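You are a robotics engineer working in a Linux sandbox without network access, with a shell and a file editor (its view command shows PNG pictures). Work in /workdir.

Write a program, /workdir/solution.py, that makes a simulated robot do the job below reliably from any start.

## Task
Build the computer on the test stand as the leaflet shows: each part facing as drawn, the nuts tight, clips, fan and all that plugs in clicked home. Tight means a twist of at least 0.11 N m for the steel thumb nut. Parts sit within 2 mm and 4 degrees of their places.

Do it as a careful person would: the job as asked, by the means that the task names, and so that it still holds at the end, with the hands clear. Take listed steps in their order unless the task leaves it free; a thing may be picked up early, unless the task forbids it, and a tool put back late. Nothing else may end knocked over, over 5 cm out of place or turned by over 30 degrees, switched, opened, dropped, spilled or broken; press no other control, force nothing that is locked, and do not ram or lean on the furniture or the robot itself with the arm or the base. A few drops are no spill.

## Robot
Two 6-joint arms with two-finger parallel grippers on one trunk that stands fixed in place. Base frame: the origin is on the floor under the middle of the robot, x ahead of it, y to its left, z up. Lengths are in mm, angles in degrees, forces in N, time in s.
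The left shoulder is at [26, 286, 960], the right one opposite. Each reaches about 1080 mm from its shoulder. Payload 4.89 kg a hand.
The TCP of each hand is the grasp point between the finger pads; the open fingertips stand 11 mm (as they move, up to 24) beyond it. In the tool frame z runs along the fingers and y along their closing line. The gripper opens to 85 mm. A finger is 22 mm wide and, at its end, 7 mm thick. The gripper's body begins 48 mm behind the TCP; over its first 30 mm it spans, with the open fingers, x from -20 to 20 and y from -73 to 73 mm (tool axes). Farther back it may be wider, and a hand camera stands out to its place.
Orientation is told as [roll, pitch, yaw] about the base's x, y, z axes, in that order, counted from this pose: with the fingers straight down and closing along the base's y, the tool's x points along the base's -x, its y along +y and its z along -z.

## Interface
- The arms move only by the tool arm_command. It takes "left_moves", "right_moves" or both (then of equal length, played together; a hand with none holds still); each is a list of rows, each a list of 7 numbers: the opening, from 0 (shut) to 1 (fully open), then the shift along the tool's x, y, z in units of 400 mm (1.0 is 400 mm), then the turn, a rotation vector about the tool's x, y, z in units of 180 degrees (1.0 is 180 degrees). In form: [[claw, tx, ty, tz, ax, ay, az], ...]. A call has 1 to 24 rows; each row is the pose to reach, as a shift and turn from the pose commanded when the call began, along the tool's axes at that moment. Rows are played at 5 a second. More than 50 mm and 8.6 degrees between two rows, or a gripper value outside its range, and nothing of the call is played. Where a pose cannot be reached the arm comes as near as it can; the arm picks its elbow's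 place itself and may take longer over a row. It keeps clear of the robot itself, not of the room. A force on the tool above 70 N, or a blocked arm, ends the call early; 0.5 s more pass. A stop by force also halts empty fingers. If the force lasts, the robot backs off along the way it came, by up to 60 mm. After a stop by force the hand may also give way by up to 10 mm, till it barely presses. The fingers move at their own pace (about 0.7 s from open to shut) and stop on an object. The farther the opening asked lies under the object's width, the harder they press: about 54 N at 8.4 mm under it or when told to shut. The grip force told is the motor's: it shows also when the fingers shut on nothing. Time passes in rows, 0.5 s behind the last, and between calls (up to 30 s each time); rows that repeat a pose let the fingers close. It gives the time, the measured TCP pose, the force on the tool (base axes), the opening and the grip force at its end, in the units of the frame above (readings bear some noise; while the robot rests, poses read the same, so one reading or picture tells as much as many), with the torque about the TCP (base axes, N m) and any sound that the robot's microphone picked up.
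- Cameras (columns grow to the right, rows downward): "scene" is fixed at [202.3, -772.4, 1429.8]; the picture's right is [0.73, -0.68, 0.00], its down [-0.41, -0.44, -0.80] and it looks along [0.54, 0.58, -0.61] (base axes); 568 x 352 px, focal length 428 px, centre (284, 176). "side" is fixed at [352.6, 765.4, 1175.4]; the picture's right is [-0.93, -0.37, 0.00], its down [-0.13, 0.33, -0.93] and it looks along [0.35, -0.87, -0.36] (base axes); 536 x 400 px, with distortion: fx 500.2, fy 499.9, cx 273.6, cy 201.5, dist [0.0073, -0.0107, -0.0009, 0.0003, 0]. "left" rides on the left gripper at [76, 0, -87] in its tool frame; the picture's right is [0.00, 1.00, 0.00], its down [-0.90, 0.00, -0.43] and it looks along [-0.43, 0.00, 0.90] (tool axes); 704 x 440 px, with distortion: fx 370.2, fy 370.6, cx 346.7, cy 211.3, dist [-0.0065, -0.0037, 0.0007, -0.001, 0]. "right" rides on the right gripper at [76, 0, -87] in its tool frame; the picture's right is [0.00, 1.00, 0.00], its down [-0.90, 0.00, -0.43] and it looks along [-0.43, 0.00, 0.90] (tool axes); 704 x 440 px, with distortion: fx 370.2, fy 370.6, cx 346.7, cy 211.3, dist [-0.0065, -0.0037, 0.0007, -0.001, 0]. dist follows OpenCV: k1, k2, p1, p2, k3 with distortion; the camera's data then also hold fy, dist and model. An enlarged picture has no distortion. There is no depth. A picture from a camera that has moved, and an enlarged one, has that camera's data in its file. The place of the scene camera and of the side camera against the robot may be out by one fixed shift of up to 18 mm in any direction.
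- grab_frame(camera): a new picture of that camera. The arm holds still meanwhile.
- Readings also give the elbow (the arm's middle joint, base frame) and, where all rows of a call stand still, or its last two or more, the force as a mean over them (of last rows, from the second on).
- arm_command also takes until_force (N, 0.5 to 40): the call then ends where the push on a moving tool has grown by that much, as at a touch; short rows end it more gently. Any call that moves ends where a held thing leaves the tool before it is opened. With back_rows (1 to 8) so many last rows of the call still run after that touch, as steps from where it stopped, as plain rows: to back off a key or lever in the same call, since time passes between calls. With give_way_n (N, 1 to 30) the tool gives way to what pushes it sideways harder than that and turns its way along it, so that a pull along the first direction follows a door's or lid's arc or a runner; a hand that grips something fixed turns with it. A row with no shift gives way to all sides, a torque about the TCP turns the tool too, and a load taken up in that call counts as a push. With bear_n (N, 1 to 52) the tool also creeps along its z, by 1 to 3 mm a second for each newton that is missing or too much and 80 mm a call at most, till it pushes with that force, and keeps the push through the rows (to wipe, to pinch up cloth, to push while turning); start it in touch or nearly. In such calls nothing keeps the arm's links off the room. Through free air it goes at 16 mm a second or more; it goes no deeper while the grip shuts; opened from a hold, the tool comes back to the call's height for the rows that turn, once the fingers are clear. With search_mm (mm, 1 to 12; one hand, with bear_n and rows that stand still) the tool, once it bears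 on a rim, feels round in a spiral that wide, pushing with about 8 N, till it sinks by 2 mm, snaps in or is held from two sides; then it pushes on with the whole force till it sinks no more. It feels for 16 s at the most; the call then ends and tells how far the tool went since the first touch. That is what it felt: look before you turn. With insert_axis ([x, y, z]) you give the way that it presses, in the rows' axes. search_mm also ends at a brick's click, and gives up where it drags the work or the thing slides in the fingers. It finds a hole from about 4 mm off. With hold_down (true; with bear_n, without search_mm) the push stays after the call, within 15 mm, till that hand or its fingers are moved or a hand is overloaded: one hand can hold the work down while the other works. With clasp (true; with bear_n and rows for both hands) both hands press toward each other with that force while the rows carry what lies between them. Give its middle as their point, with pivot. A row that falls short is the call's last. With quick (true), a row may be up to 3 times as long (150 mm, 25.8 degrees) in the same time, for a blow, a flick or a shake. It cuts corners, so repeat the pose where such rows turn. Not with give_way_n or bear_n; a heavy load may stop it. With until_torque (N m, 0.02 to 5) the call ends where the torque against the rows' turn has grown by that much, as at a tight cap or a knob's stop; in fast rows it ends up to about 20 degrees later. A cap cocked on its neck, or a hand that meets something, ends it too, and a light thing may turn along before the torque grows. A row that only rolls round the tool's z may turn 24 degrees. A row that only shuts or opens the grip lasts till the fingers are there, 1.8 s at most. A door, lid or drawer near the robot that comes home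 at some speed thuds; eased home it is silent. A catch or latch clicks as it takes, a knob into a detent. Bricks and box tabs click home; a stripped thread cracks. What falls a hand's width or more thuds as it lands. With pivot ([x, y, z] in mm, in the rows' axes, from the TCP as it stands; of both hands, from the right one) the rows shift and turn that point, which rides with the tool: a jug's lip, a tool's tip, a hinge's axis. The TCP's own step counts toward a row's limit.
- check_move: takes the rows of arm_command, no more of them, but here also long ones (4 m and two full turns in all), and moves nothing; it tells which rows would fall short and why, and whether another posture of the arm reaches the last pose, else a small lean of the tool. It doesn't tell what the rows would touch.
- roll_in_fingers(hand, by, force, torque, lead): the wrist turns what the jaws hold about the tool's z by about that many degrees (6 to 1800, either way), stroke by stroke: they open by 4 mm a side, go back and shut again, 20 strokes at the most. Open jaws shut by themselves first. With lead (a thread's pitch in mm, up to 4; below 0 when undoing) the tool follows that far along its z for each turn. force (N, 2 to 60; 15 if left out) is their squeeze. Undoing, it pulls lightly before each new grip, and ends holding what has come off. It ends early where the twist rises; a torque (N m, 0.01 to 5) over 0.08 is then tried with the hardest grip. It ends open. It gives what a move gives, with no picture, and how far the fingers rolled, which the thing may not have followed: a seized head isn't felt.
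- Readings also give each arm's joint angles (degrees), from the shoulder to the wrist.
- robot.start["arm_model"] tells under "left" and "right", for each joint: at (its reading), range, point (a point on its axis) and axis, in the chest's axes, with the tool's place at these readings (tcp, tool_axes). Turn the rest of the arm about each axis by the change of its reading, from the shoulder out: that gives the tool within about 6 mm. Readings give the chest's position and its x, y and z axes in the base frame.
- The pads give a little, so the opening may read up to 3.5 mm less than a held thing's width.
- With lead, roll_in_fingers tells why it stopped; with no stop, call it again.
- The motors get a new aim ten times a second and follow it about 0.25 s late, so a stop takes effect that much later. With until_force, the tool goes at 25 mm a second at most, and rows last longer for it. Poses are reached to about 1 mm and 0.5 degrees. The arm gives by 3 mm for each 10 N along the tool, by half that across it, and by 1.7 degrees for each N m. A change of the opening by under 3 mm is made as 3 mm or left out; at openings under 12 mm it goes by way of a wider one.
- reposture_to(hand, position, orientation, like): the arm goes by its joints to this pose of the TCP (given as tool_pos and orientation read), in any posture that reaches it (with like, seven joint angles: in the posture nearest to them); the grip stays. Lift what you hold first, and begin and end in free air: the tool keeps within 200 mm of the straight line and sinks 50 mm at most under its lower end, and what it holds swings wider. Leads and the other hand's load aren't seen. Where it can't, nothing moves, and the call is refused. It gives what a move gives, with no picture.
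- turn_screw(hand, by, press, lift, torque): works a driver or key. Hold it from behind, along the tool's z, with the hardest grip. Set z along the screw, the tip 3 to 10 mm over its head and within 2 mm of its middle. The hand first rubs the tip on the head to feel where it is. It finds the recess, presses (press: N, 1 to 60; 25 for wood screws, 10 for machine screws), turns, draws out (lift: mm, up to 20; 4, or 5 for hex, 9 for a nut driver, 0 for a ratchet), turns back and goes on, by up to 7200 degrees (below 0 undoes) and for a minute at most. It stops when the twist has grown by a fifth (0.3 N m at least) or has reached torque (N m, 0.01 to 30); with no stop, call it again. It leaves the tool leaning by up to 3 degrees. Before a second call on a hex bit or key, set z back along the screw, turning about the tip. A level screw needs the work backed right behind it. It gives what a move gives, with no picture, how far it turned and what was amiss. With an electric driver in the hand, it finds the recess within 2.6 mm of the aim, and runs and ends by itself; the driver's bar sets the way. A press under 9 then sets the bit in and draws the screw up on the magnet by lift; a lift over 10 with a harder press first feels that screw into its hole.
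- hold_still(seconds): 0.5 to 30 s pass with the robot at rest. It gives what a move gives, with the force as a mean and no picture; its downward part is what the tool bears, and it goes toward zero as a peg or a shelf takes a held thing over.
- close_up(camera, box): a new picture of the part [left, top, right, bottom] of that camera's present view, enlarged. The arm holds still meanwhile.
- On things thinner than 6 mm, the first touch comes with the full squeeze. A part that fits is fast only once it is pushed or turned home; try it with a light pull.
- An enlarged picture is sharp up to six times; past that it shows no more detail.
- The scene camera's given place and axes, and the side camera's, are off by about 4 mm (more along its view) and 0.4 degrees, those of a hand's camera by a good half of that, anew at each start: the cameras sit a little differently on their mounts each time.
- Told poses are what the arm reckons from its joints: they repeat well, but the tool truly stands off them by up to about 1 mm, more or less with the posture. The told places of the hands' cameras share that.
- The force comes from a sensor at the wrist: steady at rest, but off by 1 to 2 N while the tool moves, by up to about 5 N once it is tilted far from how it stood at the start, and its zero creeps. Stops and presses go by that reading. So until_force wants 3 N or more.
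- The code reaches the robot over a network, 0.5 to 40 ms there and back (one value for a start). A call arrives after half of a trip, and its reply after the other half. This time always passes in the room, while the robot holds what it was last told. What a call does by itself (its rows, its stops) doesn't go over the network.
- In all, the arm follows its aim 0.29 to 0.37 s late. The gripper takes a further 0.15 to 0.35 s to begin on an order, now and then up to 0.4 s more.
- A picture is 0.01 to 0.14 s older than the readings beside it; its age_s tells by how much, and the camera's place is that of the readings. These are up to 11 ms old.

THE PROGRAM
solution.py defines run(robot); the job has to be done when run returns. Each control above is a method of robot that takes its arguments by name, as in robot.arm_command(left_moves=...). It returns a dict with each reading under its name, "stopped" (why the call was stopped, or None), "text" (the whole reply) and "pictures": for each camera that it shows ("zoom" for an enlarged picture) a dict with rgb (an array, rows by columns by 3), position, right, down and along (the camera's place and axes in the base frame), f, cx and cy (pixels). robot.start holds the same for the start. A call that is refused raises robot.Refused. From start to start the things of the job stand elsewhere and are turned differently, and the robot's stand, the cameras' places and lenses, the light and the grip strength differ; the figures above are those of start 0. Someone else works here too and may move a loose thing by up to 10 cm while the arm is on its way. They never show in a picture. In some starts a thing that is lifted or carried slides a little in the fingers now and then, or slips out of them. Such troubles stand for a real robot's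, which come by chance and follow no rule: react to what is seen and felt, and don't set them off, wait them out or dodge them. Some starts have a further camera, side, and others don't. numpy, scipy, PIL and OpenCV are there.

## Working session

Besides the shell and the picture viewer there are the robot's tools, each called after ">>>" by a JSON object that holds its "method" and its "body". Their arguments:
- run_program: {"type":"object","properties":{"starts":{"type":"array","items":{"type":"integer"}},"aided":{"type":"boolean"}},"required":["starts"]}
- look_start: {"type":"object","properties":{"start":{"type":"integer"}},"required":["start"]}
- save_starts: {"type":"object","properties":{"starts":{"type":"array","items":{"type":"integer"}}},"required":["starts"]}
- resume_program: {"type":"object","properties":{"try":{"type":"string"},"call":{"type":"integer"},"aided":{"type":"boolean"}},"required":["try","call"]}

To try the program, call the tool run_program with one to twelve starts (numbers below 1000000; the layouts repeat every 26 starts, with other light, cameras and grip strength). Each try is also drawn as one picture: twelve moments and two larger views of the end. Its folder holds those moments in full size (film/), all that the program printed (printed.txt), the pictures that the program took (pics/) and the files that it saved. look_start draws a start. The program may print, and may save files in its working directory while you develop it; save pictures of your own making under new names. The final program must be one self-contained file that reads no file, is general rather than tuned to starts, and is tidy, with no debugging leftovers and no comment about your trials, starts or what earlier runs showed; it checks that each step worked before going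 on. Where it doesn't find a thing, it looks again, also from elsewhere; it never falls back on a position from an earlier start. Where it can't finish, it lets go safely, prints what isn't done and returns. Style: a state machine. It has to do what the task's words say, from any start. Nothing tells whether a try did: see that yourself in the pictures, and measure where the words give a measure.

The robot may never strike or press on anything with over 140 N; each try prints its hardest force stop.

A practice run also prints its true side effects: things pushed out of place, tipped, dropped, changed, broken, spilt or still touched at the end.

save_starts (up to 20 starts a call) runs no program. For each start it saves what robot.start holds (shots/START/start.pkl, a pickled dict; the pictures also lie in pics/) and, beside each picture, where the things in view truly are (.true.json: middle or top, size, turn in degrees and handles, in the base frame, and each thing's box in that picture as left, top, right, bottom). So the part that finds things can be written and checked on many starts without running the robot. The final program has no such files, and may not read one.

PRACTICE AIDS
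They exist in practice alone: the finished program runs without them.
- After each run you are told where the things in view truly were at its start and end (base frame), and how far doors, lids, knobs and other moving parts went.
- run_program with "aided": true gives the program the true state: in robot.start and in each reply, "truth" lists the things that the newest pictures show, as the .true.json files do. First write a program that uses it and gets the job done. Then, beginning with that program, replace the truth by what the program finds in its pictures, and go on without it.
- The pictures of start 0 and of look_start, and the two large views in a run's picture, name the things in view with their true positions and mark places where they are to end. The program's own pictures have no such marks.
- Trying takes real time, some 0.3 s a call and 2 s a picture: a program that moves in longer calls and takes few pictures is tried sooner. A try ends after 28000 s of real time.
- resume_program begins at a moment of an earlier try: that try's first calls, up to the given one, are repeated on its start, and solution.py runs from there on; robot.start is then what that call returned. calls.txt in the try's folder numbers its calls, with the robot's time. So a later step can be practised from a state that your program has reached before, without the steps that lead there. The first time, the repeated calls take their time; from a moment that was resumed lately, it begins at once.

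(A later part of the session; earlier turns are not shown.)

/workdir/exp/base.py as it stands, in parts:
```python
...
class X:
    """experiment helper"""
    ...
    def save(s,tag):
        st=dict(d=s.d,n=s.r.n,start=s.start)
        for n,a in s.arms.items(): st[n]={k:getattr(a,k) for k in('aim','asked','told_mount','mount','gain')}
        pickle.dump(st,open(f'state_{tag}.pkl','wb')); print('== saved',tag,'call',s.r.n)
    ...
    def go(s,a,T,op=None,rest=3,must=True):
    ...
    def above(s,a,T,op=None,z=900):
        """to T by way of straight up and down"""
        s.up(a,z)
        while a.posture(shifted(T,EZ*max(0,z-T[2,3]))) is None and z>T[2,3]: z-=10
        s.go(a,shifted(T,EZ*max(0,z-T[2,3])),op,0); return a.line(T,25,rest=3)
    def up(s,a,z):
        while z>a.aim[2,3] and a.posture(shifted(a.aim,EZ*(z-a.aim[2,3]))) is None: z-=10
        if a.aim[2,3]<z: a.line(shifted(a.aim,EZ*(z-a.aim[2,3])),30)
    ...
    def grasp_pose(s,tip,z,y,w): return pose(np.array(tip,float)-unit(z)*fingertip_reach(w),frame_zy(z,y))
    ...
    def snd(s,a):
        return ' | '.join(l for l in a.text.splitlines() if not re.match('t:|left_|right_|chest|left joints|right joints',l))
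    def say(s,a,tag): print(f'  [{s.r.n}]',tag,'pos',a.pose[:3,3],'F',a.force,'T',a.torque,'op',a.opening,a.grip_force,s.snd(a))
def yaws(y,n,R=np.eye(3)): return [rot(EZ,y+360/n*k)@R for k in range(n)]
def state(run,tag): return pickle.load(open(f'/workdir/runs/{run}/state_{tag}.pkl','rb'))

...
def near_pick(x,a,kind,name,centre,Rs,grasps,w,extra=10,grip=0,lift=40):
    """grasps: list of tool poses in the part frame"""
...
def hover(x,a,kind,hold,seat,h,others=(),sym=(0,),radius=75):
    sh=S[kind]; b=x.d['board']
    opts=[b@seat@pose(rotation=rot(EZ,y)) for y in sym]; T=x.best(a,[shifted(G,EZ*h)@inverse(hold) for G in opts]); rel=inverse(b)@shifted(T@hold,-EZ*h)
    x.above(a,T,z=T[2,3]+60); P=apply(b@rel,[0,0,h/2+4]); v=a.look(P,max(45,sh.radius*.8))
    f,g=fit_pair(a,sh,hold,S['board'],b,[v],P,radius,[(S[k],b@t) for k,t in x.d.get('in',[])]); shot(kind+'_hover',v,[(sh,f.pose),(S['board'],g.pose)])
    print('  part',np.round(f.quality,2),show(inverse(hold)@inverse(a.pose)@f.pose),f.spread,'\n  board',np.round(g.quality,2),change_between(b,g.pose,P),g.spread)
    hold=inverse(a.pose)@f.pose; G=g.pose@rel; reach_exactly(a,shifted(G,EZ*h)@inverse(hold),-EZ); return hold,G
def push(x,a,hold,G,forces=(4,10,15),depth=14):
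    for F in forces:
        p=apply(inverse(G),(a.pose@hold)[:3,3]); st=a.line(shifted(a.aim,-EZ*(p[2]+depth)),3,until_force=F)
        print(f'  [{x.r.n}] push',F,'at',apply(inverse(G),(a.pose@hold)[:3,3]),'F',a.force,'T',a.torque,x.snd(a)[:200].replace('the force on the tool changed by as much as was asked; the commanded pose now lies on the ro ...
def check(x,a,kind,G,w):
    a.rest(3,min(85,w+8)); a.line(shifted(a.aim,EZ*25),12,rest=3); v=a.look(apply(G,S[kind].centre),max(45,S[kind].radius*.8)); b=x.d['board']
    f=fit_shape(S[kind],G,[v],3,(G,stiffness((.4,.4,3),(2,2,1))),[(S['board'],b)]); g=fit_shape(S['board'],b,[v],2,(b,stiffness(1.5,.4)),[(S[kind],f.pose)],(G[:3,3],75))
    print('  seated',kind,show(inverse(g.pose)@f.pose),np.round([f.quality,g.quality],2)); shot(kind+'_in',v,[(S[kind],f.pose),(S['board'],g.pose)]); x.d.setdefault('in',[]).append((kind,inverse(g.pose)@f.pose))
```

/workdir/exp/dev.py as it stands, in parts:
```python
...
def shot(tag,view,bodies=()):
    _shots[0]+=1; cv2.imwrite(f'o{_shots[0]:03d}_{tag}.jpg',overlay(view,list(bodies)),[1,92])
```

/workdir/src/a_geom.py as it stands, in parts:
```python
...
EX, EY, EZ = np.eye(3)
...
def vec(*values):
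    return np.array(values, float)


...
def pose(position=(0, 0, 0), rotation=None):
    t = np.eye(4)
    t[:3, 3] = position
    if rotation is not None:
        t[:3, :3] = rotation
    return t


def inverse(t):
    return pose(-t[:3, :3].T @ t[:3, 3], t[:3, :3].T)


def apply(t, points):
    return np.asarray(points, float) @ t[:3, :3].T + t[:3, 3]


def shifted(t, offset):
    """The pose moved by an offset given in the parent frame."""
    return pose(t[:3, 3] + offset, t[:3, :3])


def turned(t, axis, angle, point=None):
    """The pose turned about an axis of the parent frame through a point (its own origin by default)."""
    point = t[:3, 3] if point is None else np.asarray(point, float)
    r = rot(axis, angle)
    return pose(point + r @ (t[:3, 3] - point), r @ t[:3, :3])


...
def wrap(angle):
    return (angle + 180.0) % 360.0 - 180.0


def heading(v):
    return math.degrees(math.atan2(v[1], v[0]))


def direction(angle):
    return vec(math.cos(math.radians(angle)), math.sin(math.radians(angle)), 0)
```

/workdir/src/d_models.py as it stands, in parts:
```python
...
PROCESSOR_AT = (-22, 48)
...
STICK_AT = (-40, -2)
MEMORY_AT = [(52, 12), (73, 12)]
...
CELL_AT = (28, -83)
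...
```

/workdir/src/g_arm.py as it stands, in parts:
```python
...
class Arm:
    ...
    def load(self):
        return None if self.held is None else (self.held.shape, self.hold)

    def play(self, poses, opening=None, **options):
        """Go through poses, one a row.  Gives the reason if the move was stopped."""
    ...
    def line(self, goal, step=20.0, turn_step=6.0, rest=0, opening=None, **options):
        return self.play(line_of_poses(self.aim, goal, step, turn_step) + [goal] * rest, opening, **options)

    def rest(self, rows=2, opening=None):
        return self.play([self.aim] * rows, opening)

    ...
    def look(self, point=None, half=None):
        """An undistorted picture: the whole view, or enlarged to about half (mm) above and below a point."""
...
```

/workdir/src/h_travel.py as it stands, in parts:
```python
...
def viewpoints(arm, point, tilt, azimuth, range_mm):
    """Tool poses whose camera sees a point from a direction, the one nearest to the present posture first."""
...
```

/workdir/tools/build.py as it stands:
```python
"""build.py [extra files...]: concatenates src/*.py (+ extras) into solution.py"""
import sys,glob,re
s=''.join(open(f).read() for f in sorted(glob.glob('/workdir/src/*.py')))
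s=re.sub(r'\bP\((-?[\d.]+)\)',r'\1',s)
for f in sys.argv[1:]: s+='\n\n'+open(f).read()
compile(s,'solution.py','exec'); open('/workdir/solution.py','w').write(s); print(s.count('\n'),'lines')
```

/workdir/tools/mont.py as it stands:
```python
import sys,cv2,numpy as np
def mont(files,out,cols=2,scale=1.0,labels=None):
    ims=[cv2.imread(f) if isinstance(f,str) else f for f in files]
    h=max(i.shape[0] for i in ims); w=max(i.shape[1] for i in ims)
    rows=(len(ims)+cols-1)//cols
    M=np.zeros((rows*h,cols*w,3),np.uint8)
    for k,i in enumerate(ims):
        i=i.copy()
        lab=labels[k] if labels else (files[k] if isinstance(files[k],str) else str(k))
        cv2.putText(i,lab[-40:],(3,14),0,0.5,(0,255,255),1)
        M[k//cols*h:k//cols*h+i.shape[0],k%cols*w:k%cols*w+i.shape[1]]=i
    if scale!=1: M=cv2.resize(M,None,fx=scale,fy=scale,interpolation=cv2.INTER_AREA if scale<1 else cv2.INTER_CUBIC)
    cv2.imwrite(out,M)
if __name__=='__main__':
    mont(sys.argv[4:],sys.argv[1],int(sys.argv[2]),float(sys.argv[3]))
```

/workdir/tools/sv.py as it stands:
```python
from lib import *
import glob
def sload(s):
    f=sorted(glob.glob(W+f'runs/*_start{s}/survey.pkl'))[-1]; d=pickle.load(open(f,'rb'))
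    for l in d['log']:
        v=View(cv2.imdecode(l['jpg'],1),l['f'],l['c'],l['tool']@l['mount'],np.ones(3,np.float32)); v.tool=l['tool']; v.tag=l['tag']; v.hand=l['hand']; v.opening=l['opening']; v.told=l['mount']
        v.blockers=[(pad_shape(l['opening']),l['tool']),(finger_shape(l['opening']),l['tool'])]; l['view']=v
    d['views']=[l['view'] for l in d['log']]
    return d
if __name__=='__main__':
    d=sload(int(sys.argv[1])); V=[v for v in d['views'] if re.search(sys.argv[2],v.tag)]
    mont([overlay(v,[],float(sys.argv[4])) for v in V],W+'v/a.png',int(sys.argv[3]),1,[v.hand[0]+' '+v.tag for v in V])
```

```bash
cd /workdir; cut -c1-210 runs/023_start0/printed.txt | head -45
```

```text
nut located [631.98 -61.47 741.04] [-0.35  0.32 -3.99] [0.95]
  near 0.99 [ 0.44 -0.2  -1.05  0.56 -0.41 -0.24]
  [120] grip pos [631.7 -62.  765.8] F [ 0.3 -0.4  0.1] T [ 0.11  0.02 -0.02] op 15.9 53.4 
  [121] lifted pos [631.3 -62.2 774.4] F [ 0.8 -0.1 -0.7] T [ 0.01  0.09 -0.04] op 15.9 53.8 
  part 0.67 [-0.22 -0.03  0.09] [ 0.17  0.02 -0.03] [0.27 0.18 0.43 0.61 0.53 0.96] 
  board 0.85 [ 0.2  -0.56 -0.52 -0.11  0.09  0.06] [0.19 0.12 0.43 0.28 0.25 0.15]
    exact [-0.22 -0.17  0.17] [ 0.3  -0.18 -0.04]
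  [128] push 4 at [0.37 0.18 4.57] F [0.2 0.2 0.6] T [ 0.   -0.02  0.  ] stopped in row 5 (right hand): 
  [130] first pos [781.6 -16.5 790.3] F [ 7.   1.4 -1.7] T [ 0.03  0.2  -0.03] op 15.9 54.0 
0 t 403.9 turn 120 -0.02 [-0.08  0.05 -0.03] [ 6.1  0.7 -0.3] 14.9 15.5 
  nut [ 0.69 -0.02  4.43] 0.6592122108203695
1 t 411.1 turn 120 -0.01 [ 0.08  0.05 -0.03] [ 4.1  1.  -0.4] 15.7 16.2 
2 t 418.1 turn 120 -0.02 [ 0.12 -0.01  0.  ] [ 3.6  1.6 -0.6] 15.9 16.1 
3 t 425.9 turn 120 -0.04 [-0.02  0.06 -0.03] [ 2.9  1.9 -0.7] 14.9 16.1 
4 t 432.5 turn 120 -0.01 [0.06 0.03 0.02] [ 4.1  1.5 -0.4] 15.7 15.7 
  nut [0.68 0.03 3.53] 0.6727315888652861
5 t 439.4 turn 120 -0.02 [ 0.11  0.03 -0.02] [ 4.7  2.1 -0.8] 15.9 16.5 
6 t 447.3 turn 120 -0.03 [-0.04  0.02  0.02] [ 3.8  2.  -1.1] 14.9 16.2 
7 t 454.9 turn 120 0.01 [0.09 0.11 0.02] [ 3.8  1.5 -0.5] 15.7 16.0 
8 t 462.1 turn 120 0.0 [ 0.06 -0.01  0.  ] [ 4.   1.6 -0.1] 15.9 16.6 
  nut [0.72 0.16 3.18] 0.6559511444220093
9 t 469.3 turn 120 0.0 [ 0.1  -0.05  0.01] [ 3.7  1.9 -0.1] 14.9 16.0 
10 t 476.9 turn 120 0.02 [ 0.07 -0.05  0.01] [ 3.3  1.  -0.6] 15.7 16.3 
11 t 483.8 turn 120 0.0 [ 0.08 -0.13  0.  ] [ 3.5  1.6 -0.5] 15.9 16.9 
12 t 492.2 turn 120 -0.03 [ 0.11 -0.01  0.01] [ 3.7  1.5 -0.7] 14.9 16.6 
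  nut [0.7  0.14 1.84] 0.6295453799145574
13 t 499.3 turn 120 0.02 [ 0.07 -0.06  0.02] [ 3.6  2.1 -0.2] 15.7 15.9 
14 t 506.6 turn 120 -0.01 [0.05 0.04 0.02] [ 3.8  1.8 -0.6] 15.9 17.2 
15 t 514.6 turn 120 -0.03 [ 0.11  0.01 -0.02] [ 3.   1.4 -0.9] 14.9 16.0 
16 t 521.1 turn 120 0.01 [0.1 0.  0. ] [ 3.6  0.7 -0.6] 15.7 16.2 
  nut [0.49 0.15 0.68] 0.5989120700847109
17 t 527.0 turn 55 -0.01 [ 0.04  0.1  -0.14] [ 0.  -1.4  0. ] 14.9 16.2 stopped in row 5 (right hand): the torque grew by the amount asked; the commanded pose is 
== saved nut2snug call 193
2 1.9 [ 0.23 -0.16 -0.05] [ 0.4 -0.6 -1. ] 
4 3.8 [ 0.1   0.02 -0.03] [ 1.2  0.1 -0.6] 
6 6.0 [ 0.07  0.11 -0.08] [ 0.8 -0.2 -0.9] 
9 8.8 [ 0.    0.09 -0.01] [ 0.  -0.4  0. ] 
12 11.5 [ 0.08 -0.12  0.08] [ 0.7 -0.1 -0.7] 
16 15.6 [-0.07  0.02  0.13] [ 0.6 -0.1 -0.3] 
20 19.5 [0.02 0.14 0.16] [ 1.  -0.2 -0.9] 
25 24.4 [ 0.08 -0.01  0.16] [ 0.1 -0.6 -0.8] 
30 29.4 [-0.16  0.05  0.17] [ 0.8 -0.1 -0.3] 
40 39.3 [ 0.23 -0.03  0.19] [ 0.3 -0.9 -0.6] 
50 49.2 [ 0.31 -0.01  0.2 ] [-0.1 -1.6 -0.2] 
70 69.5 [-0.13  0.05  0.05] [ 1.4 -0.3 -0.5] 
```

```bash
cd /workdir; cat > exp/e6.py <<'EOF'
def run(robot):
    x=X(robot,state('023_start0','cpu')); a=x.R; c=apply(x.d['board'],[-103,-83,0]); c[:2]=781.6,-16.7
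    T=x.grasp_pose(c+EZ*2.0,-EZ,direction(160),16); x.above(a,shifted(T,EZ*20),24); a.line(T,8,rest=2)
    def yaw():
        a.look(c,25); return [t['yaw'] for t in x.r.last['truth'] if 'nut' in t['name'] and np.linalg.norm(np.array(t['centre'][:2])-c[:2])<5]
    def stroke(ang,step,grip,**k):
        T=a.aim; P=[turned(T,EZ,-t,c) for t in np.linspace(0,ang,math.ceil(abs(ang)/step)+1)[1:]]
        a.play([T]*3,grip); t0=a.torque[2]; st=a.play(P,**k); print(ang,k,'grip',a.opening,a.grip_force,'turn',round(wrap(heading(T[:3,1])-heading(a.pose[:3,1])),1),t0,a.torque[2],'stop' if st else '',x.snd(a)[60:],'nut yaw',yaw())
    print(yaw())
    for lim in(.3,.45,.6,.8): stroke(30,3,0,until_torque=lim)
    a.rest(3,22); print(yaw())
    for lim in(.08,.14,.2,.3,.45): stroke(-24,2,0,until_torque=lim)
    stroke(-40,4,0)
    for k in range(5): stroke(20,4,12.5)
    for k in range(3): stroke(12,3,9.5)
    for k in range(2): stroke(12,3,0)
    a.rest(3,30); x.up(a,850); x.save('nuttest')
EOF
python tools/build.py exp/dev.py exp/base.py exp/e6.py
```

```text
1252 lines
```

>>> {"method": "resume_program", "body": {"try": "023_start0", "call": 233, "aided": true}}

```text
start 0: the program ran to its end; ended at 669 s after 69 calls; force stops 0; side effects: none; picture: runs/024_start0/film.png
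truly, at the start (base frame, mm): mainboard middle [836.0, 263.0, 766.0], turned 94.0 degrees; processor middle [699.0, 20.0, 756.0], turned 1.0 degrees; finned cooler middle [685.0, -168.0, 758.0], turned 89.0 degrees; steel thumb nut middle [649.0, 299.0, 745.0], turned 78.0 degrees; steel thumb nut middle [627.0, -105.0, 745.0], turned 45.0 degrees; steel thumb nut middle [637.0, 115.0, 745.0], turned 32.0 degrees; steel thumb nut middle [632.0, -62.0, 745.0], turned 166.0 degrees; storage stick middle [693.0, -298.0, 745.0], turned -86.0 degrees; cooler clip middle [807.0, -142.0, 752.0], turned 101.0 degrees; cooler clip middle [638.0, 160.0, 746.0], turned 169.0 degrees; cooler fan middle [676.0, -454.0, 747.0], turned 30.0 degrees; desktop memory module middle [890.0, -453.0, 764.0], turned -90.0 degrees; desktop memory module middle [890.0, -491.0, 764.0], turned -90.0 degrees; power module middle [924.0, -538.0, 745.0], turned -109.0 degrees; network card middle [1029.0, -461.0, 744.0], turned -151.0 degrees; graphics card middle [719.0, -553.0, 748.0], turned -20.0 degrees
truly, at the end (base frame, mm): mainboard middle [865.0, -120.0, 773.0], turned -90.0 degrees; processor middle [912.0, -98.0, 767.0], turned -90.0 degrees; finned cooler middle [685.0, -168.0, 758.0], turned 89.0 degrees; steel thumb nut middle [649.0, 299.0, 745.0], turned 78.0 degrees; steel thumb nut middle [782.0, -223.0, 765.0], turned 29.0 degrees; steel thumb nut middle [637.0, 115.0, 745.0], turned 32.0 degrees; steel thumb nut middle [782.0, -17.0, 765.0], turned 152.0 degrees; storage stick middle [693.0, -298.0, 745.0], turned -86.0 degrees; cooler clip middle [699.0, -381.0, 747.0], turned 22.0 degrees; cooler clip middle [638.0, 160.0, 746.0], turned 169.0 degrees; cooler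 fan middle [676.0, -454.0, 747.0], turned 30.0 degrees; desktop memory module middle [890.0, -453.0, 764.0], turned -90.0 degrees; desktop memory module middle [890.0, -491.0, 764.0], turned -90.0 degrees; power module middle [924.0, -538.0, 745.0], turned -109.0 degrees; network card middle [1029.0, -461.0, 744.0], turned -151.0 degrees; graphics card middle [719.0, -553.0, 748.0], turned -20.0 degrees
[133.0]
30 {'until_torque': 0.3} grip 14.9 53.4 turn 6.0 -0.07 -0.09 stop  asked; the commanded pose is now the measured one nut yaw [133.0]
30 {'until_torque': 0.45} grip 15.1 54.5 turn 2.8 -0.06 -0.02 stop  asked; the commanded pose is now the measured one nut yaw [133.0]
30 {'until_torque': 0.6} grip 15.7 53.6 turn 29.8 0.03 0.02   nut yaw [132.0]
30 {'until_torque': 0.8} grip 15.9 53.1 turn 29.3 -0.06 0.28   nut yaw [131.0]
[131.0]
-24 {'until_torque': 0.08} grip 15.9 53.9 turn -0.8 0.06 0.32 stop  asked; the commanded pose is now the measured one nut yaw [131.0]
-24 {'until_torque': 0.14} grip 15.9 53.6 turn -0.8 0.18 0.35 stop  asked; the commanded pose is now the measured one nut yaw [131.0]
-24 {'until_torque': 0.2} grip 14.9 54.0 turn -15.5 0.14 0.2 stop t asked; the commanded pose is now the measured one nut yaw [131.0]
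-24 {'until_torque': 0.3} grip 14.9 53.8 turn -1.6 0.13 0.12 stop  asked; the commanded pose is now the measured one nut yaw [131.0]
-24 {'until_torque': 0.45} grip 15.1 53.7 turn -3.1 0.03 0.01 stop  asked; the commanded pose is now the measured one nut yaw [131.0]
-40 {} grip 15.1 53.8 turn -39.7 -0.13 -0.09   nut yaw [171.0]
20 {} grip 15.1 23.6 turn 19.9 -0.07 0.2   nut yaw [161.0]
20 {} grip 15.9 21.3 turn 20.2 0.09 0.05   nut yaw [161.0]
20 {} grip 14.9 17.4 turn 20.1 -0.02 0.09   nut yaw [161.0]
20 {} grip 15.9 22.1 turn 20.2 0.03 0.11   nut yaw [161.0]
20 {} grip 15.1 18.5 turn 20.3 0.07 -0.05   nut yaw [161.0]
12 {} grip 15.1 30.6 turn 11.8 -0.03 0.21   nut yaw [158.0]
12 {} grip 15.7 33.8 turn 12.0 0.11 0.19   nut yaw [156.0]
12 {} grip 15.9 34.0 turn 11.9 0.07 0.12   nut yaw [156.0]
12 {} grip 15.1 53.8 turn 12.2 0.0 -0.01   nut yaw [156.0]
12 {} grip 14.9 53.5 turn 11.5 -0.14 0.26   nut yaw [153.0]
== saved nuttest call 302
```

```bash
cd /workdir; cat >> exp/base.py <<'EOF'
def bear(x,a,hold,G,forces,**k):
    for F in forces:
        t=x.r.last['t']; a.play([a.aim]*5,bear_n=F,**k); print(f'  [{x.r.n}] bear',F,'at',apply(inverse(G),(a.pose@hold)[:3,3]),'F',a.force,'T',a.torque,'dt',round(x.r.last['t']-t,1),x.snd(a)[:200]); a.aim=shifted(a.pose,a.pose[:3,2]*0.3*abs(a.force[2]))
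        if 'click' in a.text: break
def unload(a): 
    a.line(shifted(a.aim,EZ*0.3*a.force[2]),8,rest=2); print('   unloaded',a.force); a.aim=a.pose
EOF
cat > exp/e7.py <<'EOF'
def run(robot):
    x=X(robot,state('023_start0','cpu')); a=x.R
    def two(w,z,ax,at=(0,0)): return lambda p:[x.grasp_pose((*at,z),-EZ,s*k,w) for s in(1,-1) for k in ax]
    for kind,c,Rs,g,w,seat,h,sym in(('stick',(693,-298,745),yaws(-86,2),two(22,2,(EY,)),22,(*STICK_AT,1),8,(0,)),
            ('cooler',(685,-168,758),yaws(89,1),two(58,14,(EY,)),58,(*PROCESSOR_AT,8.5),21,(0,180)),
            ('fan',(676,-454,747),yaws(30,1),two(50,2,(EX,EY)),50,(*PROCESSOR_AT,40.6),8,(0,90,180,270)),
            ('memory',(890,-453,764),yaws(-90,1),two(6.3,17,(EX,)),6.3,(*MEMORY_AT[0],0),19,(0,)),
            ('cell',(799,-349,763),yaws(-90,1),two(4.4,13,(EY,)),4.4,(*CELL_AT,0),10,(0,))):
      try:
        hold=near_pick(x,a,kind,kind,c,Rs,g,w); hold,G=hover(x,a,kind,hold,pose(seat),h,sym=sym); x.d['hold']=hold; x.d['G']=G; x.save(kind+'hover')
        push(x,a,hold,G,(6,),3); bear(x,a,hold,G,(8,16,25,35,45,52) if kind!='cooler' else (8,)); unload(a)
        st=a.line(shifted(a.aim,EZ*(1.2 if kind!='cooler' else 0)),1,rest=3); x.say(a,'pull'); a.line(shifted(a.aim,-EZ*1.2),1)
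        check(x,a,kind,G,w); x.save(kind)
      except Exception as e: traceback.print_exc(); return
EOF
python tools/build.py exp/dev.py exp/base.py exp/e7.py
```

```text
1255 lines
```

>>> {"method": "resume_program", "body": {"try": "023_start0", "call": 233, "aided": true}}

```text
start 0: the program ran to its end; ended at 833 s after 155 calls; force stops 0; side effects: none; picture: runs/025_start0/film.png
truly, at the start (base frame, mm): mainboard middle [836.0, 263.0, 766.0], turned 94.0 degrees; processor middle [699.0, 20.0, 756.0], turned 1.0 degrees; finned cooler middle [685.0, -168.0, 758.0], turned 89.0 degrees; steel thumb nut middle [649.0, 299.0, 745.0], turned 78.0 degrees; steel thumb nut middle [627.0, -105.0, 745.0], turned 45.0 degrees; steel thumb nut middle [637.0, 115.0, 745.0], turned 32.0 degrees; steel thumb nut middle [632.0, -62.0, 745.0], turned 166.0 degrees; storage stick middle [693.0, -298.0, 745.0], turned -86.0 degrees; cooler clip middle [807.0, -142.0, 752.0], turned 101.0 degrees; cooler clip middle [638.0, 160.0, 746.0], turned 169.0 degrees; cooler fan middle [676.0, -454.0, 747.0], turned 30.0 degrees; desktop memory module middle [890.0, -453.0, 764.0], turned -90.0 degrees; desktop memory module middle [890.0, -491.0, 764.0], turned -90.0 degrees; power module middle [924.0, -538.0, 745.0], turned -109.0 degrees; network card middle [1029.0, -461.0, 744.0], turned -151.0 degrees; graphics card middle [719.0, -553.0, 748.0], turned -20.0 degrees
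truly, at the end (base frame, mm): mainboard middle [865.0, -120.0, 773.0], turned -90.0 degrees; processor middle [912.0, -98.0, 767.0], turned -90.0 degrees; finned cooler middle [913.0, -97.0, 788.0], turned 90.0 degrees; steel thumb nut middle [649.0, 299.0, 745.0], turned 78.0 degrees; steel thumb nut middle [782.0, -223.0, 765.0], turned 29.0 degrees; steel thumb nut middle [637.0, 115.0, 745.0], turned 32.0 degrees; steel thumb nut middle [782.0, -17.0, 765.0], turned 133.0 degrees; storage stick middle [862.0, -80.0, 767.0], turned -90.0 degrees; cooler clip middle [699.0, -381.0, 747.0], turned 22.0 degrees; cooler clip middle [638.0, 160.0, 746.0], turned 169.0 degrees; cooler fan middle [913.0, -97.0, 809.0], turned 90.0 degrees; desktop memory module middle [877.0, -172.0, 777.0], turned -90.0 degrees; desktop memory module middle [890.0, -491.0, 764.0], turned -90.0 degrees; power module middle [924.0, -538.0, 745.0], turned -109.0 degrees; network card middle [1029.0, -461.0, 744.0], turned -151.0 degrees; graphics card middle [719.0, -553.0, 748.0], turned -20.0 degrees
[0.13 0.07 0.24 0.22 0.28 0.11]
    exact [-0.31 -0.63 -1.19] [-0.25 -0.36  0.24]
    exact [ 0.19  0.17 -0.49] [ 0.14 -0.06 -0.25]
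== saved memoryhover call 343
  [344] push 6 at [-0.53  0.01 16.81] F [-1.  -0.2  0.3] T [0.04 0.08 0.  ] stopped in row 3 (right hand): 
  [345] bear 8 at [-0.53  0.12 16.1 ] F [-6.5 -0.1  7.5] T [ 0.09 -0.18  0.01] dt 1.6 
  [346] bear 16 at [-0.44 -0.68  8.72] F [-7.9 -1.4 10.5] T [0.02 0.07 0.03] dt 1.6 
  [347] bear 25 at [-0.43 -0.86  7.43] F [-9.2 -2.2 24.3] T [0.01 0.75 0.12] dt 1.6 
  [348] bear 35 at [-0.54 -0.5   2.22] F [-14.1  -2.1  27.6] T [0.13 0.22 0.04] dt 1.6 heard: snap
  [349] bear 45 at [-0.54 -0.43  2.11] F [-19.2  -3.3  44.4] T [0.09 0.34 0.05] dt 1.7 
  [350] bear 52 at [-0.54 -0.36  2.01] F [-20.3  -3.4  50.2] T [0.02 0.84 0.04] dt 1.6 
   unloaded [-15.4  -2.1  22.4]
  [352] pull pos [ 877.5 -171.4  802.2] F [-15.3  -2.1  20.9] T [ 0.12 -0.25  0.04] op 6.5 53.2 
  seated memory [52.04 11.73  2.56] [ 0.03 -1.01 -0.06] [0.69 0.6 ]
== saved memory call 356
resync (13.445073447177542, 0.14142134725606334)
resync (1.544474388213819, 0.3165033587891904)
cell located [ 798.96 -352.14  748.8 ] [  1.19   0.41 -89.73] [0.85]
  near 0.62 [-0.36 -0.07  0.05 -0.06  0.32  0.06]
  [368] grip pos [ 798.1 -352.3  786. ] F [ 0.5 -0.8 -0.3] T [0.13 0.04 0.02] op 4.9 51.2 
  [369] lifted pos [ 798.1 -352.2  793.5] F [ 0.7 -0.4 -0.6] T [ 0.1   0.05 -0.01] op 4.9 51.2 
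  part 0.53 [0.67 0.12 0.31] [ 0.61 -0.1  -0.1 ] [0.08 0.72 1.23 0.64 0.25 0.52] 
  board 0.62 [-0.61 -0.22  0.48 -0.43  0.14  0.15] [0.07 0.15 0.28 0.25 0.23 0.11]
    exact [-0.39  0.2   0.4 ] [-0.21  0.22 -0.03]
== saved cellhover call 375
  [376] push 6 at [ 0.24 -0.16  3.01] F [ 1.4 -0.6  1.2] T [0.08 0.09 0.01] stopped in row 5 (right hand): 
  [377] bear 8 at [ 0.14 -0.24  2.8 ] F [ 1.7 -0.9  7. ] T [0.03 0.01 0.01] dt 1.6 
  [378] bear 16 at [0.37 0.73 1.6 ] F [-2.8 -4.1 17.2] T [0.02 0.12 0.02] dt 1.6 heard: snap
  [379] bear 25 at [0.37 0.73 1.6 ] F [-5.  -4.5 24.8] T [-0.04  0.2   0.02] dt 1.7 
  [380] bear 35 at [0.31 0.69 1.6 ] F [-6. -4. 34.] T [0.03 0.28 0.03] dt 1.6 
  [381] bear 45 at [0.37 0.85 1.5 ] F [-9.  -4.6 43.9] T [-0.03  0.34  0.02] dt 1.6 
  [382] bear 52 at [0.44 0.92 1.5 ] F [-11.5  -5.1  53.8] T [-0.12  0.44  0.03] dt 1.6 
   unloaded [-2.7 -2.5 22.2]
  [384] pull pos [ 781.9 -147.4  798.9] F [-1.3 -2.3 18.5] T [0.03 0.09 0.03] op 4.9 51.7 
  seated cell [ 27.51 -83.02   1.36] [0.02 0.66 0.03] [0.27 0.53]
== saved cell call 388
```

```bash
cd /workdir; cut -c1-190 runs/025_start0/printed.txt | grep -v "exact\|saved\|near\|lifted" | head -48
```

```text
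stick located [ 692.6  -297.32  740.  ] [  0.43   0.6  -85.48] [0.68, 0.53]
resync (2.29530297809794, 0.2855329680411807)
  [244] grip pos [ 691.5 -298.1  766.7] F [ 0.1 -0.5 -0.1] T [ 0.05 -0.02  0.  ] op 21.9 53.8 
  part 0.71 [ 0.31 -0.62  0.2 ] [-0.09 -0.06 -0.17] [0.06 0.2  0.33 0.28 0.66 0.08] 
  board 0.6 [-0.77  0.12  0.1  -0.44  0.1   0.16] [0.07 0.08 0.13 0.16 0.15 0.09]
  [254] push 6 at [0.69 0.21 2.13] F [ 0.1 -1.   0.7] T [ 0.09 -0.04  0.  ] stopped in row 4 (right hand): 
  [255] bear 8 at [0.54 0.36 1.93] F [-0.1 -3.5  6.9] T [ 0.17 -0.01  0.03] dt 1.6 
  [256] bear 16 at [0.54 0.7  1.73] F [-1.9 -4.5 15.4] T [0.16 0.1  0.01] dt 1.7 
  [257] bear 25 at [0.89 0.7  0.73] F [-5.4 -5.  24.6] T [ 0.    0.17 -0.02] dt 1.6 heard: snap
  [258] bear 35 at [0.93 0.65 0.63] F [-8.6 -6.  35.1] T [-0.06  0.26 -0.01] dt 1.6 
  [259] bear 45 at [ 0.63  0.39 -1.67] F [-10.5  -6.8  42.3] T [-0.09  0.37 -0.03] dt 1.6 
  [260] bear 52 at [ 0.28  0.54 -3.67] F [-13.9  -8.1  51.8] T [-0.05  0.42 -0.01] dt 1.6 
   unloaded [-5.4 -5.2 24.2]
  [262] pull pos [862.  -79.6 784.3] F [-5.5 -5.1 22.6] T [ 0.06  0.07 -0.04] op 21.9 53.3 
  seated stick [-40.14  -2.     1.79] [-0.12  0.19  0.  ] [0.72 0.6 ]
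resync (13.81810406676686, 0.608276177911312)
cooler located [ 685.1  -167.18  740.09] [ 0.02 -0.11 89.38] [0.87]
  [277] grip pos [ 685.8 -168.3  773.7] F [ 0.5 -0.2 -0.7] T [ 0.06 -0.02  0.01] op 58.1 53.2 
  part 0.55 [-0.77 -0.05  0.17] [0.08 0.11 0.49] [0.14 0.17 0.18 0.19 0.34 0.26] 
  board 0.5 [ 0.08  0.09 -0.07 -0.04  0.27  0.06] [0.15 0.12 0.25 0.27 0.29 0.12]
  [285] push 6 at [-0.33  0.12  0.28] F [ 0.4 -0.8  0.3] T [0.05 0.06 0.01] stopped in row 8 (right hand): 
  [286] bear 8 at [-0.23 -0.14  0.28] F [-1.7 -1.7 11.6] T [-0.51  0.24 -0.04] dt 1.6 
   unloaded [ 0.1 -1.4  1.7]
  [288] pull pos [912.6 -97.8 803.2] F [ 0.3 -0.3  1.6] T [-0.04  0.    0.  ] op 58.1 53.1 
  seated cooler [-22.25  48.09   8.95] [   0.05    0.09 -179.92] [0.54 0.47]
resync (1.7146428199481487, 0.14142134726121763)
fan located [ 676.11 -453.41  740.66] [ 0.24  0.07 29.76] [0.7]
  [303] grip pos [ 676.1 -453.2  763.1] F [ 0.5 -0.2 -0.4] T [0.06 0.04 0.02] op 50.0 53.5 
  part 0.45 [ 0.46 -0.62  0.09] [0.06 0.11 0.31] [0.16 0.06 0.21 0.34 0.27 0.22] 
  board 0.74 [-0.24 -0.36 -0.45 -0.03  0.27  0.2 ] [0.2  0.22 0.2  0.26 0.27 0.14]
  [311] push 6 at [ 0.03 -0.11  2.06] F [ 0.7 -0.4  0.7] T [0.05 0.08 0.  ] stopped in row 4 (right hand): 
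  [312] bear 8 at [ 0.13 -0.35  1.96] F [ 0.4 -0.4  8. ] T [0.04 0.13 0.  ] dt 1.6 
  [313] bear 16 at [ 0.33 -0.79  1.86] F [-1.8 -1.2 16.6] T [ 0.04  0.2  -0.01] dt 1.6 
  [314] bear 25 at [ 0.12 -0.57  0.96] F [-3.9 -2.  23.7] T [-0.01  0.19 -0.02] dt 1.6 heard: snap
  [315] bear 35 at [ 0.12 -0.55  0.86] F [-4.9 -2.  34.2] T [-0.04  0.35 -0.02] dt 1.6 
  [316] bear 45 at [ 0.12 -0.59  0.87] F [-7.7 -2.9 46.1] T [-0.05  0.44 -0.02] dt 1.7 
  [317] bear 52 at [ 0.12 -1.01  0.67] F [-10.6  -3.8  52.7] T [-0.08  0.32 -0.03] dt 1.6 
   unloaded [-3.6 -3.2 26.2]
  [319] pull pos [912.4 -97.7 824.4] F [-3.2 -3.2 24.6] T [-0.01  0.1   0.  ] op 50.0 53.8 
  seated fan [-22.82  48.84  40.88] [   0.14    0.23 -179.88] [0.48 0.37]
resync (16.801190434013733, 0.49999963446103035)
resync (2.234514519392576, 0.32239860460891423)
memory located [ 889.8  -452.46  747.62] [ -0.17  -0.11 -89.96] [0.57]
  [335] grip pos [ 890.9 -453.3  789.8] F [ 0.4 -0.4  0. ] T [0.1  0.11 0.03] op 6.5 52.3 
  part 0.74 [ 0.14 -1.12  2.06] [-0.9   0.46  0.41] [0.57 0.22 0.93 0.83 1.4  0.07] 
  board 0.78 [-0.24 -0.51  0.51 -0.07  0.1   0.14] [0.13 0.07 0.24 0.22 0.28 0.11]
  [344] push 6 at [-0.53  0.01 16.81] F [-1.  -0.2  0.3] T [0.04 0.08 0.  ] stopped in row 3 (right hand): 
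  [345] bear 8 at [-0.53  0.12 16.1 ] F [-6.5 -0.1  7.5] T [ 0.09 -0.18  0.01] dt 1.6 
```

```bash
cd /workdir
cat > exp/e8.py <<'EOF'
def run(robot):
    x=X(robot,state('025_start0','cell')); a=x.R; a.rest(3,85); x.up(a,900); b=x.d['board']
    def see(P,tilt,az,half,r=200):
        for T in viewpoints(a,vec(*P),tilt,az,r)[:12]:
            if x.go(a,T,85,must=False): shot('see',a.look(vec(*P),half)); return
    c=apply(b,[28,-83,18]); see(c,55,170,20); x.up(a,900)
    see((699,-381,747),60,-68,18); see((699,-381,747),60,112,18,240); see((699,20,750),65,-170,30,260); see(apply(b,[-22,48,56]),15,-150,40)
    see((1060,-230,850),60,170,60,260); see((1060,-130,850),60,170,60,260)
EOF
python tools/build.py exp/dev.py exp/base.py exp/e8.py; cd tools; python - <<'EOF'
from sv import *
for s in range(26):
    d=pickle.load(open(sorted(glob.glob(W+f'runs/*_start{s}/survey.pkl'))[-1],'rb'))
    print(s,[(t['name'][:12],t['tilt'],t['centre']) for t in d['truth'] if (t['tilt']>12 and not('clip' in t['name'] and t['tilt']>80 or ('card' in t['name'] or 'power' in t['name']) and 82<t['tilt']<100)) or (t['tilt']<12 and re.search('clip|card|power',t['name']))])
EOF
```

```text
1249 lines
0 []
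1 [('graphics car', 53, [725.0, -271.0, 757.0])]
2 []
3 [('steel thumb ', 90, [767.0, 75.0, 747.0]), ('power module', 107, [652.0, -366.0, 749.0])]
4 [('power module', 105, [949.0, -259.0, 748.0])]
5 []
6 []
7 []
8 [('graphics car', 0, [941.0, -352.0, 777.0])]
9 [('graphics car', 70, [705.0, 367.0, 758.0])]
10 []
11 [('graphics car', 0, [890.0, -369.0, 777.0])]
12 []
13 [('network card', 74, [918.0, -254.0, 747.0])]
14 []
15 []
16 []
17 [('graphics car', 0, [941.0, -352.0, 777.0])]
18 [('network card', 80, [892.0, -253.0, 747.0])]
19 [('network card', 80, [742.0, -70.0, 746.0])]
20 []
21 [('power module', 82, [768.0, -253.0, 748.0])]
22 []
23 []
24 []
25 [('steel thumb ', 90, [638.0, 242.0, 747.0]), ('graphics car', 0, [941.0, -352.0, 777.0])]
```

>>> {"method": "resume_program", "body": {"try": "025_start0", "call": 388}}

```text
start 0: the program ran to its end; ended at 874 s after 22 calls; force stops 0; side effects: none; picture: runs/026_start0/film.png
truly, at the start (base frame, mm): mainboard middle [836.0, 263.0, 766.0], turned 94.0 degrees; processor middle [699.0, 20.0, 756.0], turned 1.0 degrees; finned cooler middle [685.0, -168.0, 758.0], turned 89.0 degrees; steel thumb nut middle [649.0, 299.0, 745.0], turned 78.0 degrees; steel thumb nut middle [627.0, -105.0, 745.0], turned 45.0 degrees; steel thumb nut middle [637.0, 115.0, 745.0], turned 32.0 degrees; steel thumb nut middle [632.0, -62.0, 745.0], turned 166.0 degrees; storage stick middle [693.0, -298.0, 745.0], turned -86.0 degrees; cooler clip middle [807.0, -142.0, 752.0], turned 101.0 degrees; cooler clip middle [638.0, 160.0, 746.0], turned 169.0 degrees; cooler fan middle [676.0, -454.0, 747.0], turned 30.0 degrees; desktop memory module middle [890.0, -453.0, 764.0], turned -90.0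 degrees; desktop memory module middle [890.0, -491.0, 764.0], turned -90.0 degrees; power module middle [924.0, -538.0, 745.0], turned -109.0 degrees; network card middle [1029.0, -461.0, 744.0], turned -151.0 degrees; graphics card middle [719.0, -553.0, 748.0], turned -20.0 degrees
truly, at the end (base frame, mm): mainboard middle [865.0, -120.0, 773.0], turned -90.0 degrees; processor middle [912.0, -98.0, 767.0], turned -90.0 degrees; finned cooler middle [913.0, -97.0, 788.0], turned 90.0 degrees; steel thumb nut middle [649.0, 299.0, 745.0], turned 78.0 degrees; steel thumb nut middle [782.0, -223.0, 765.0], turned 29.0 degrees; steel thumb nut middle [637.0, 115.0, 745.0], turned 32.0 degrees; steel thumb nut middle [782.0, -17.0, 765.0], turned 133.0 degrees; storage stick middle [862.0, -80.0, 767.0], turned -90.0 degrees; cooler clip middle [699.0, -381.0, 747.0], turned 22.0 degrees; cooler clip middle [638.0, 160.0, 746.0], turned 169.0 degrees; cooler fan middle [913.0, -97.0, 809.0], turned 90.0 degrees; desktop memory module middle [877.0, -172.0, 777.0], turned -90.0 degrees; desktop memory module middle [890.0, -491.0, 764.0], turned -90.0 degrees; power module middle [924.0, -538.0, 745.0], turned -109.0 degrees; network card middle [1029.0, -461.0, 744.0], turned -151.0 degrees; graphics card middle [719.0, -553.0, 748.0], turned -20.0 degrees
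resync (11.62798348812039, 0.7071066932312425)
resync (2.0926687964406745, 0.0690131557925274)
resync (2.004168886137215, 0.15664619208582006)
```

```bash
cd /workdir; python tools/mont.py v/a.png 4 0.7 runs/026_start0/o*.jpg
```

```text
(no output)
```

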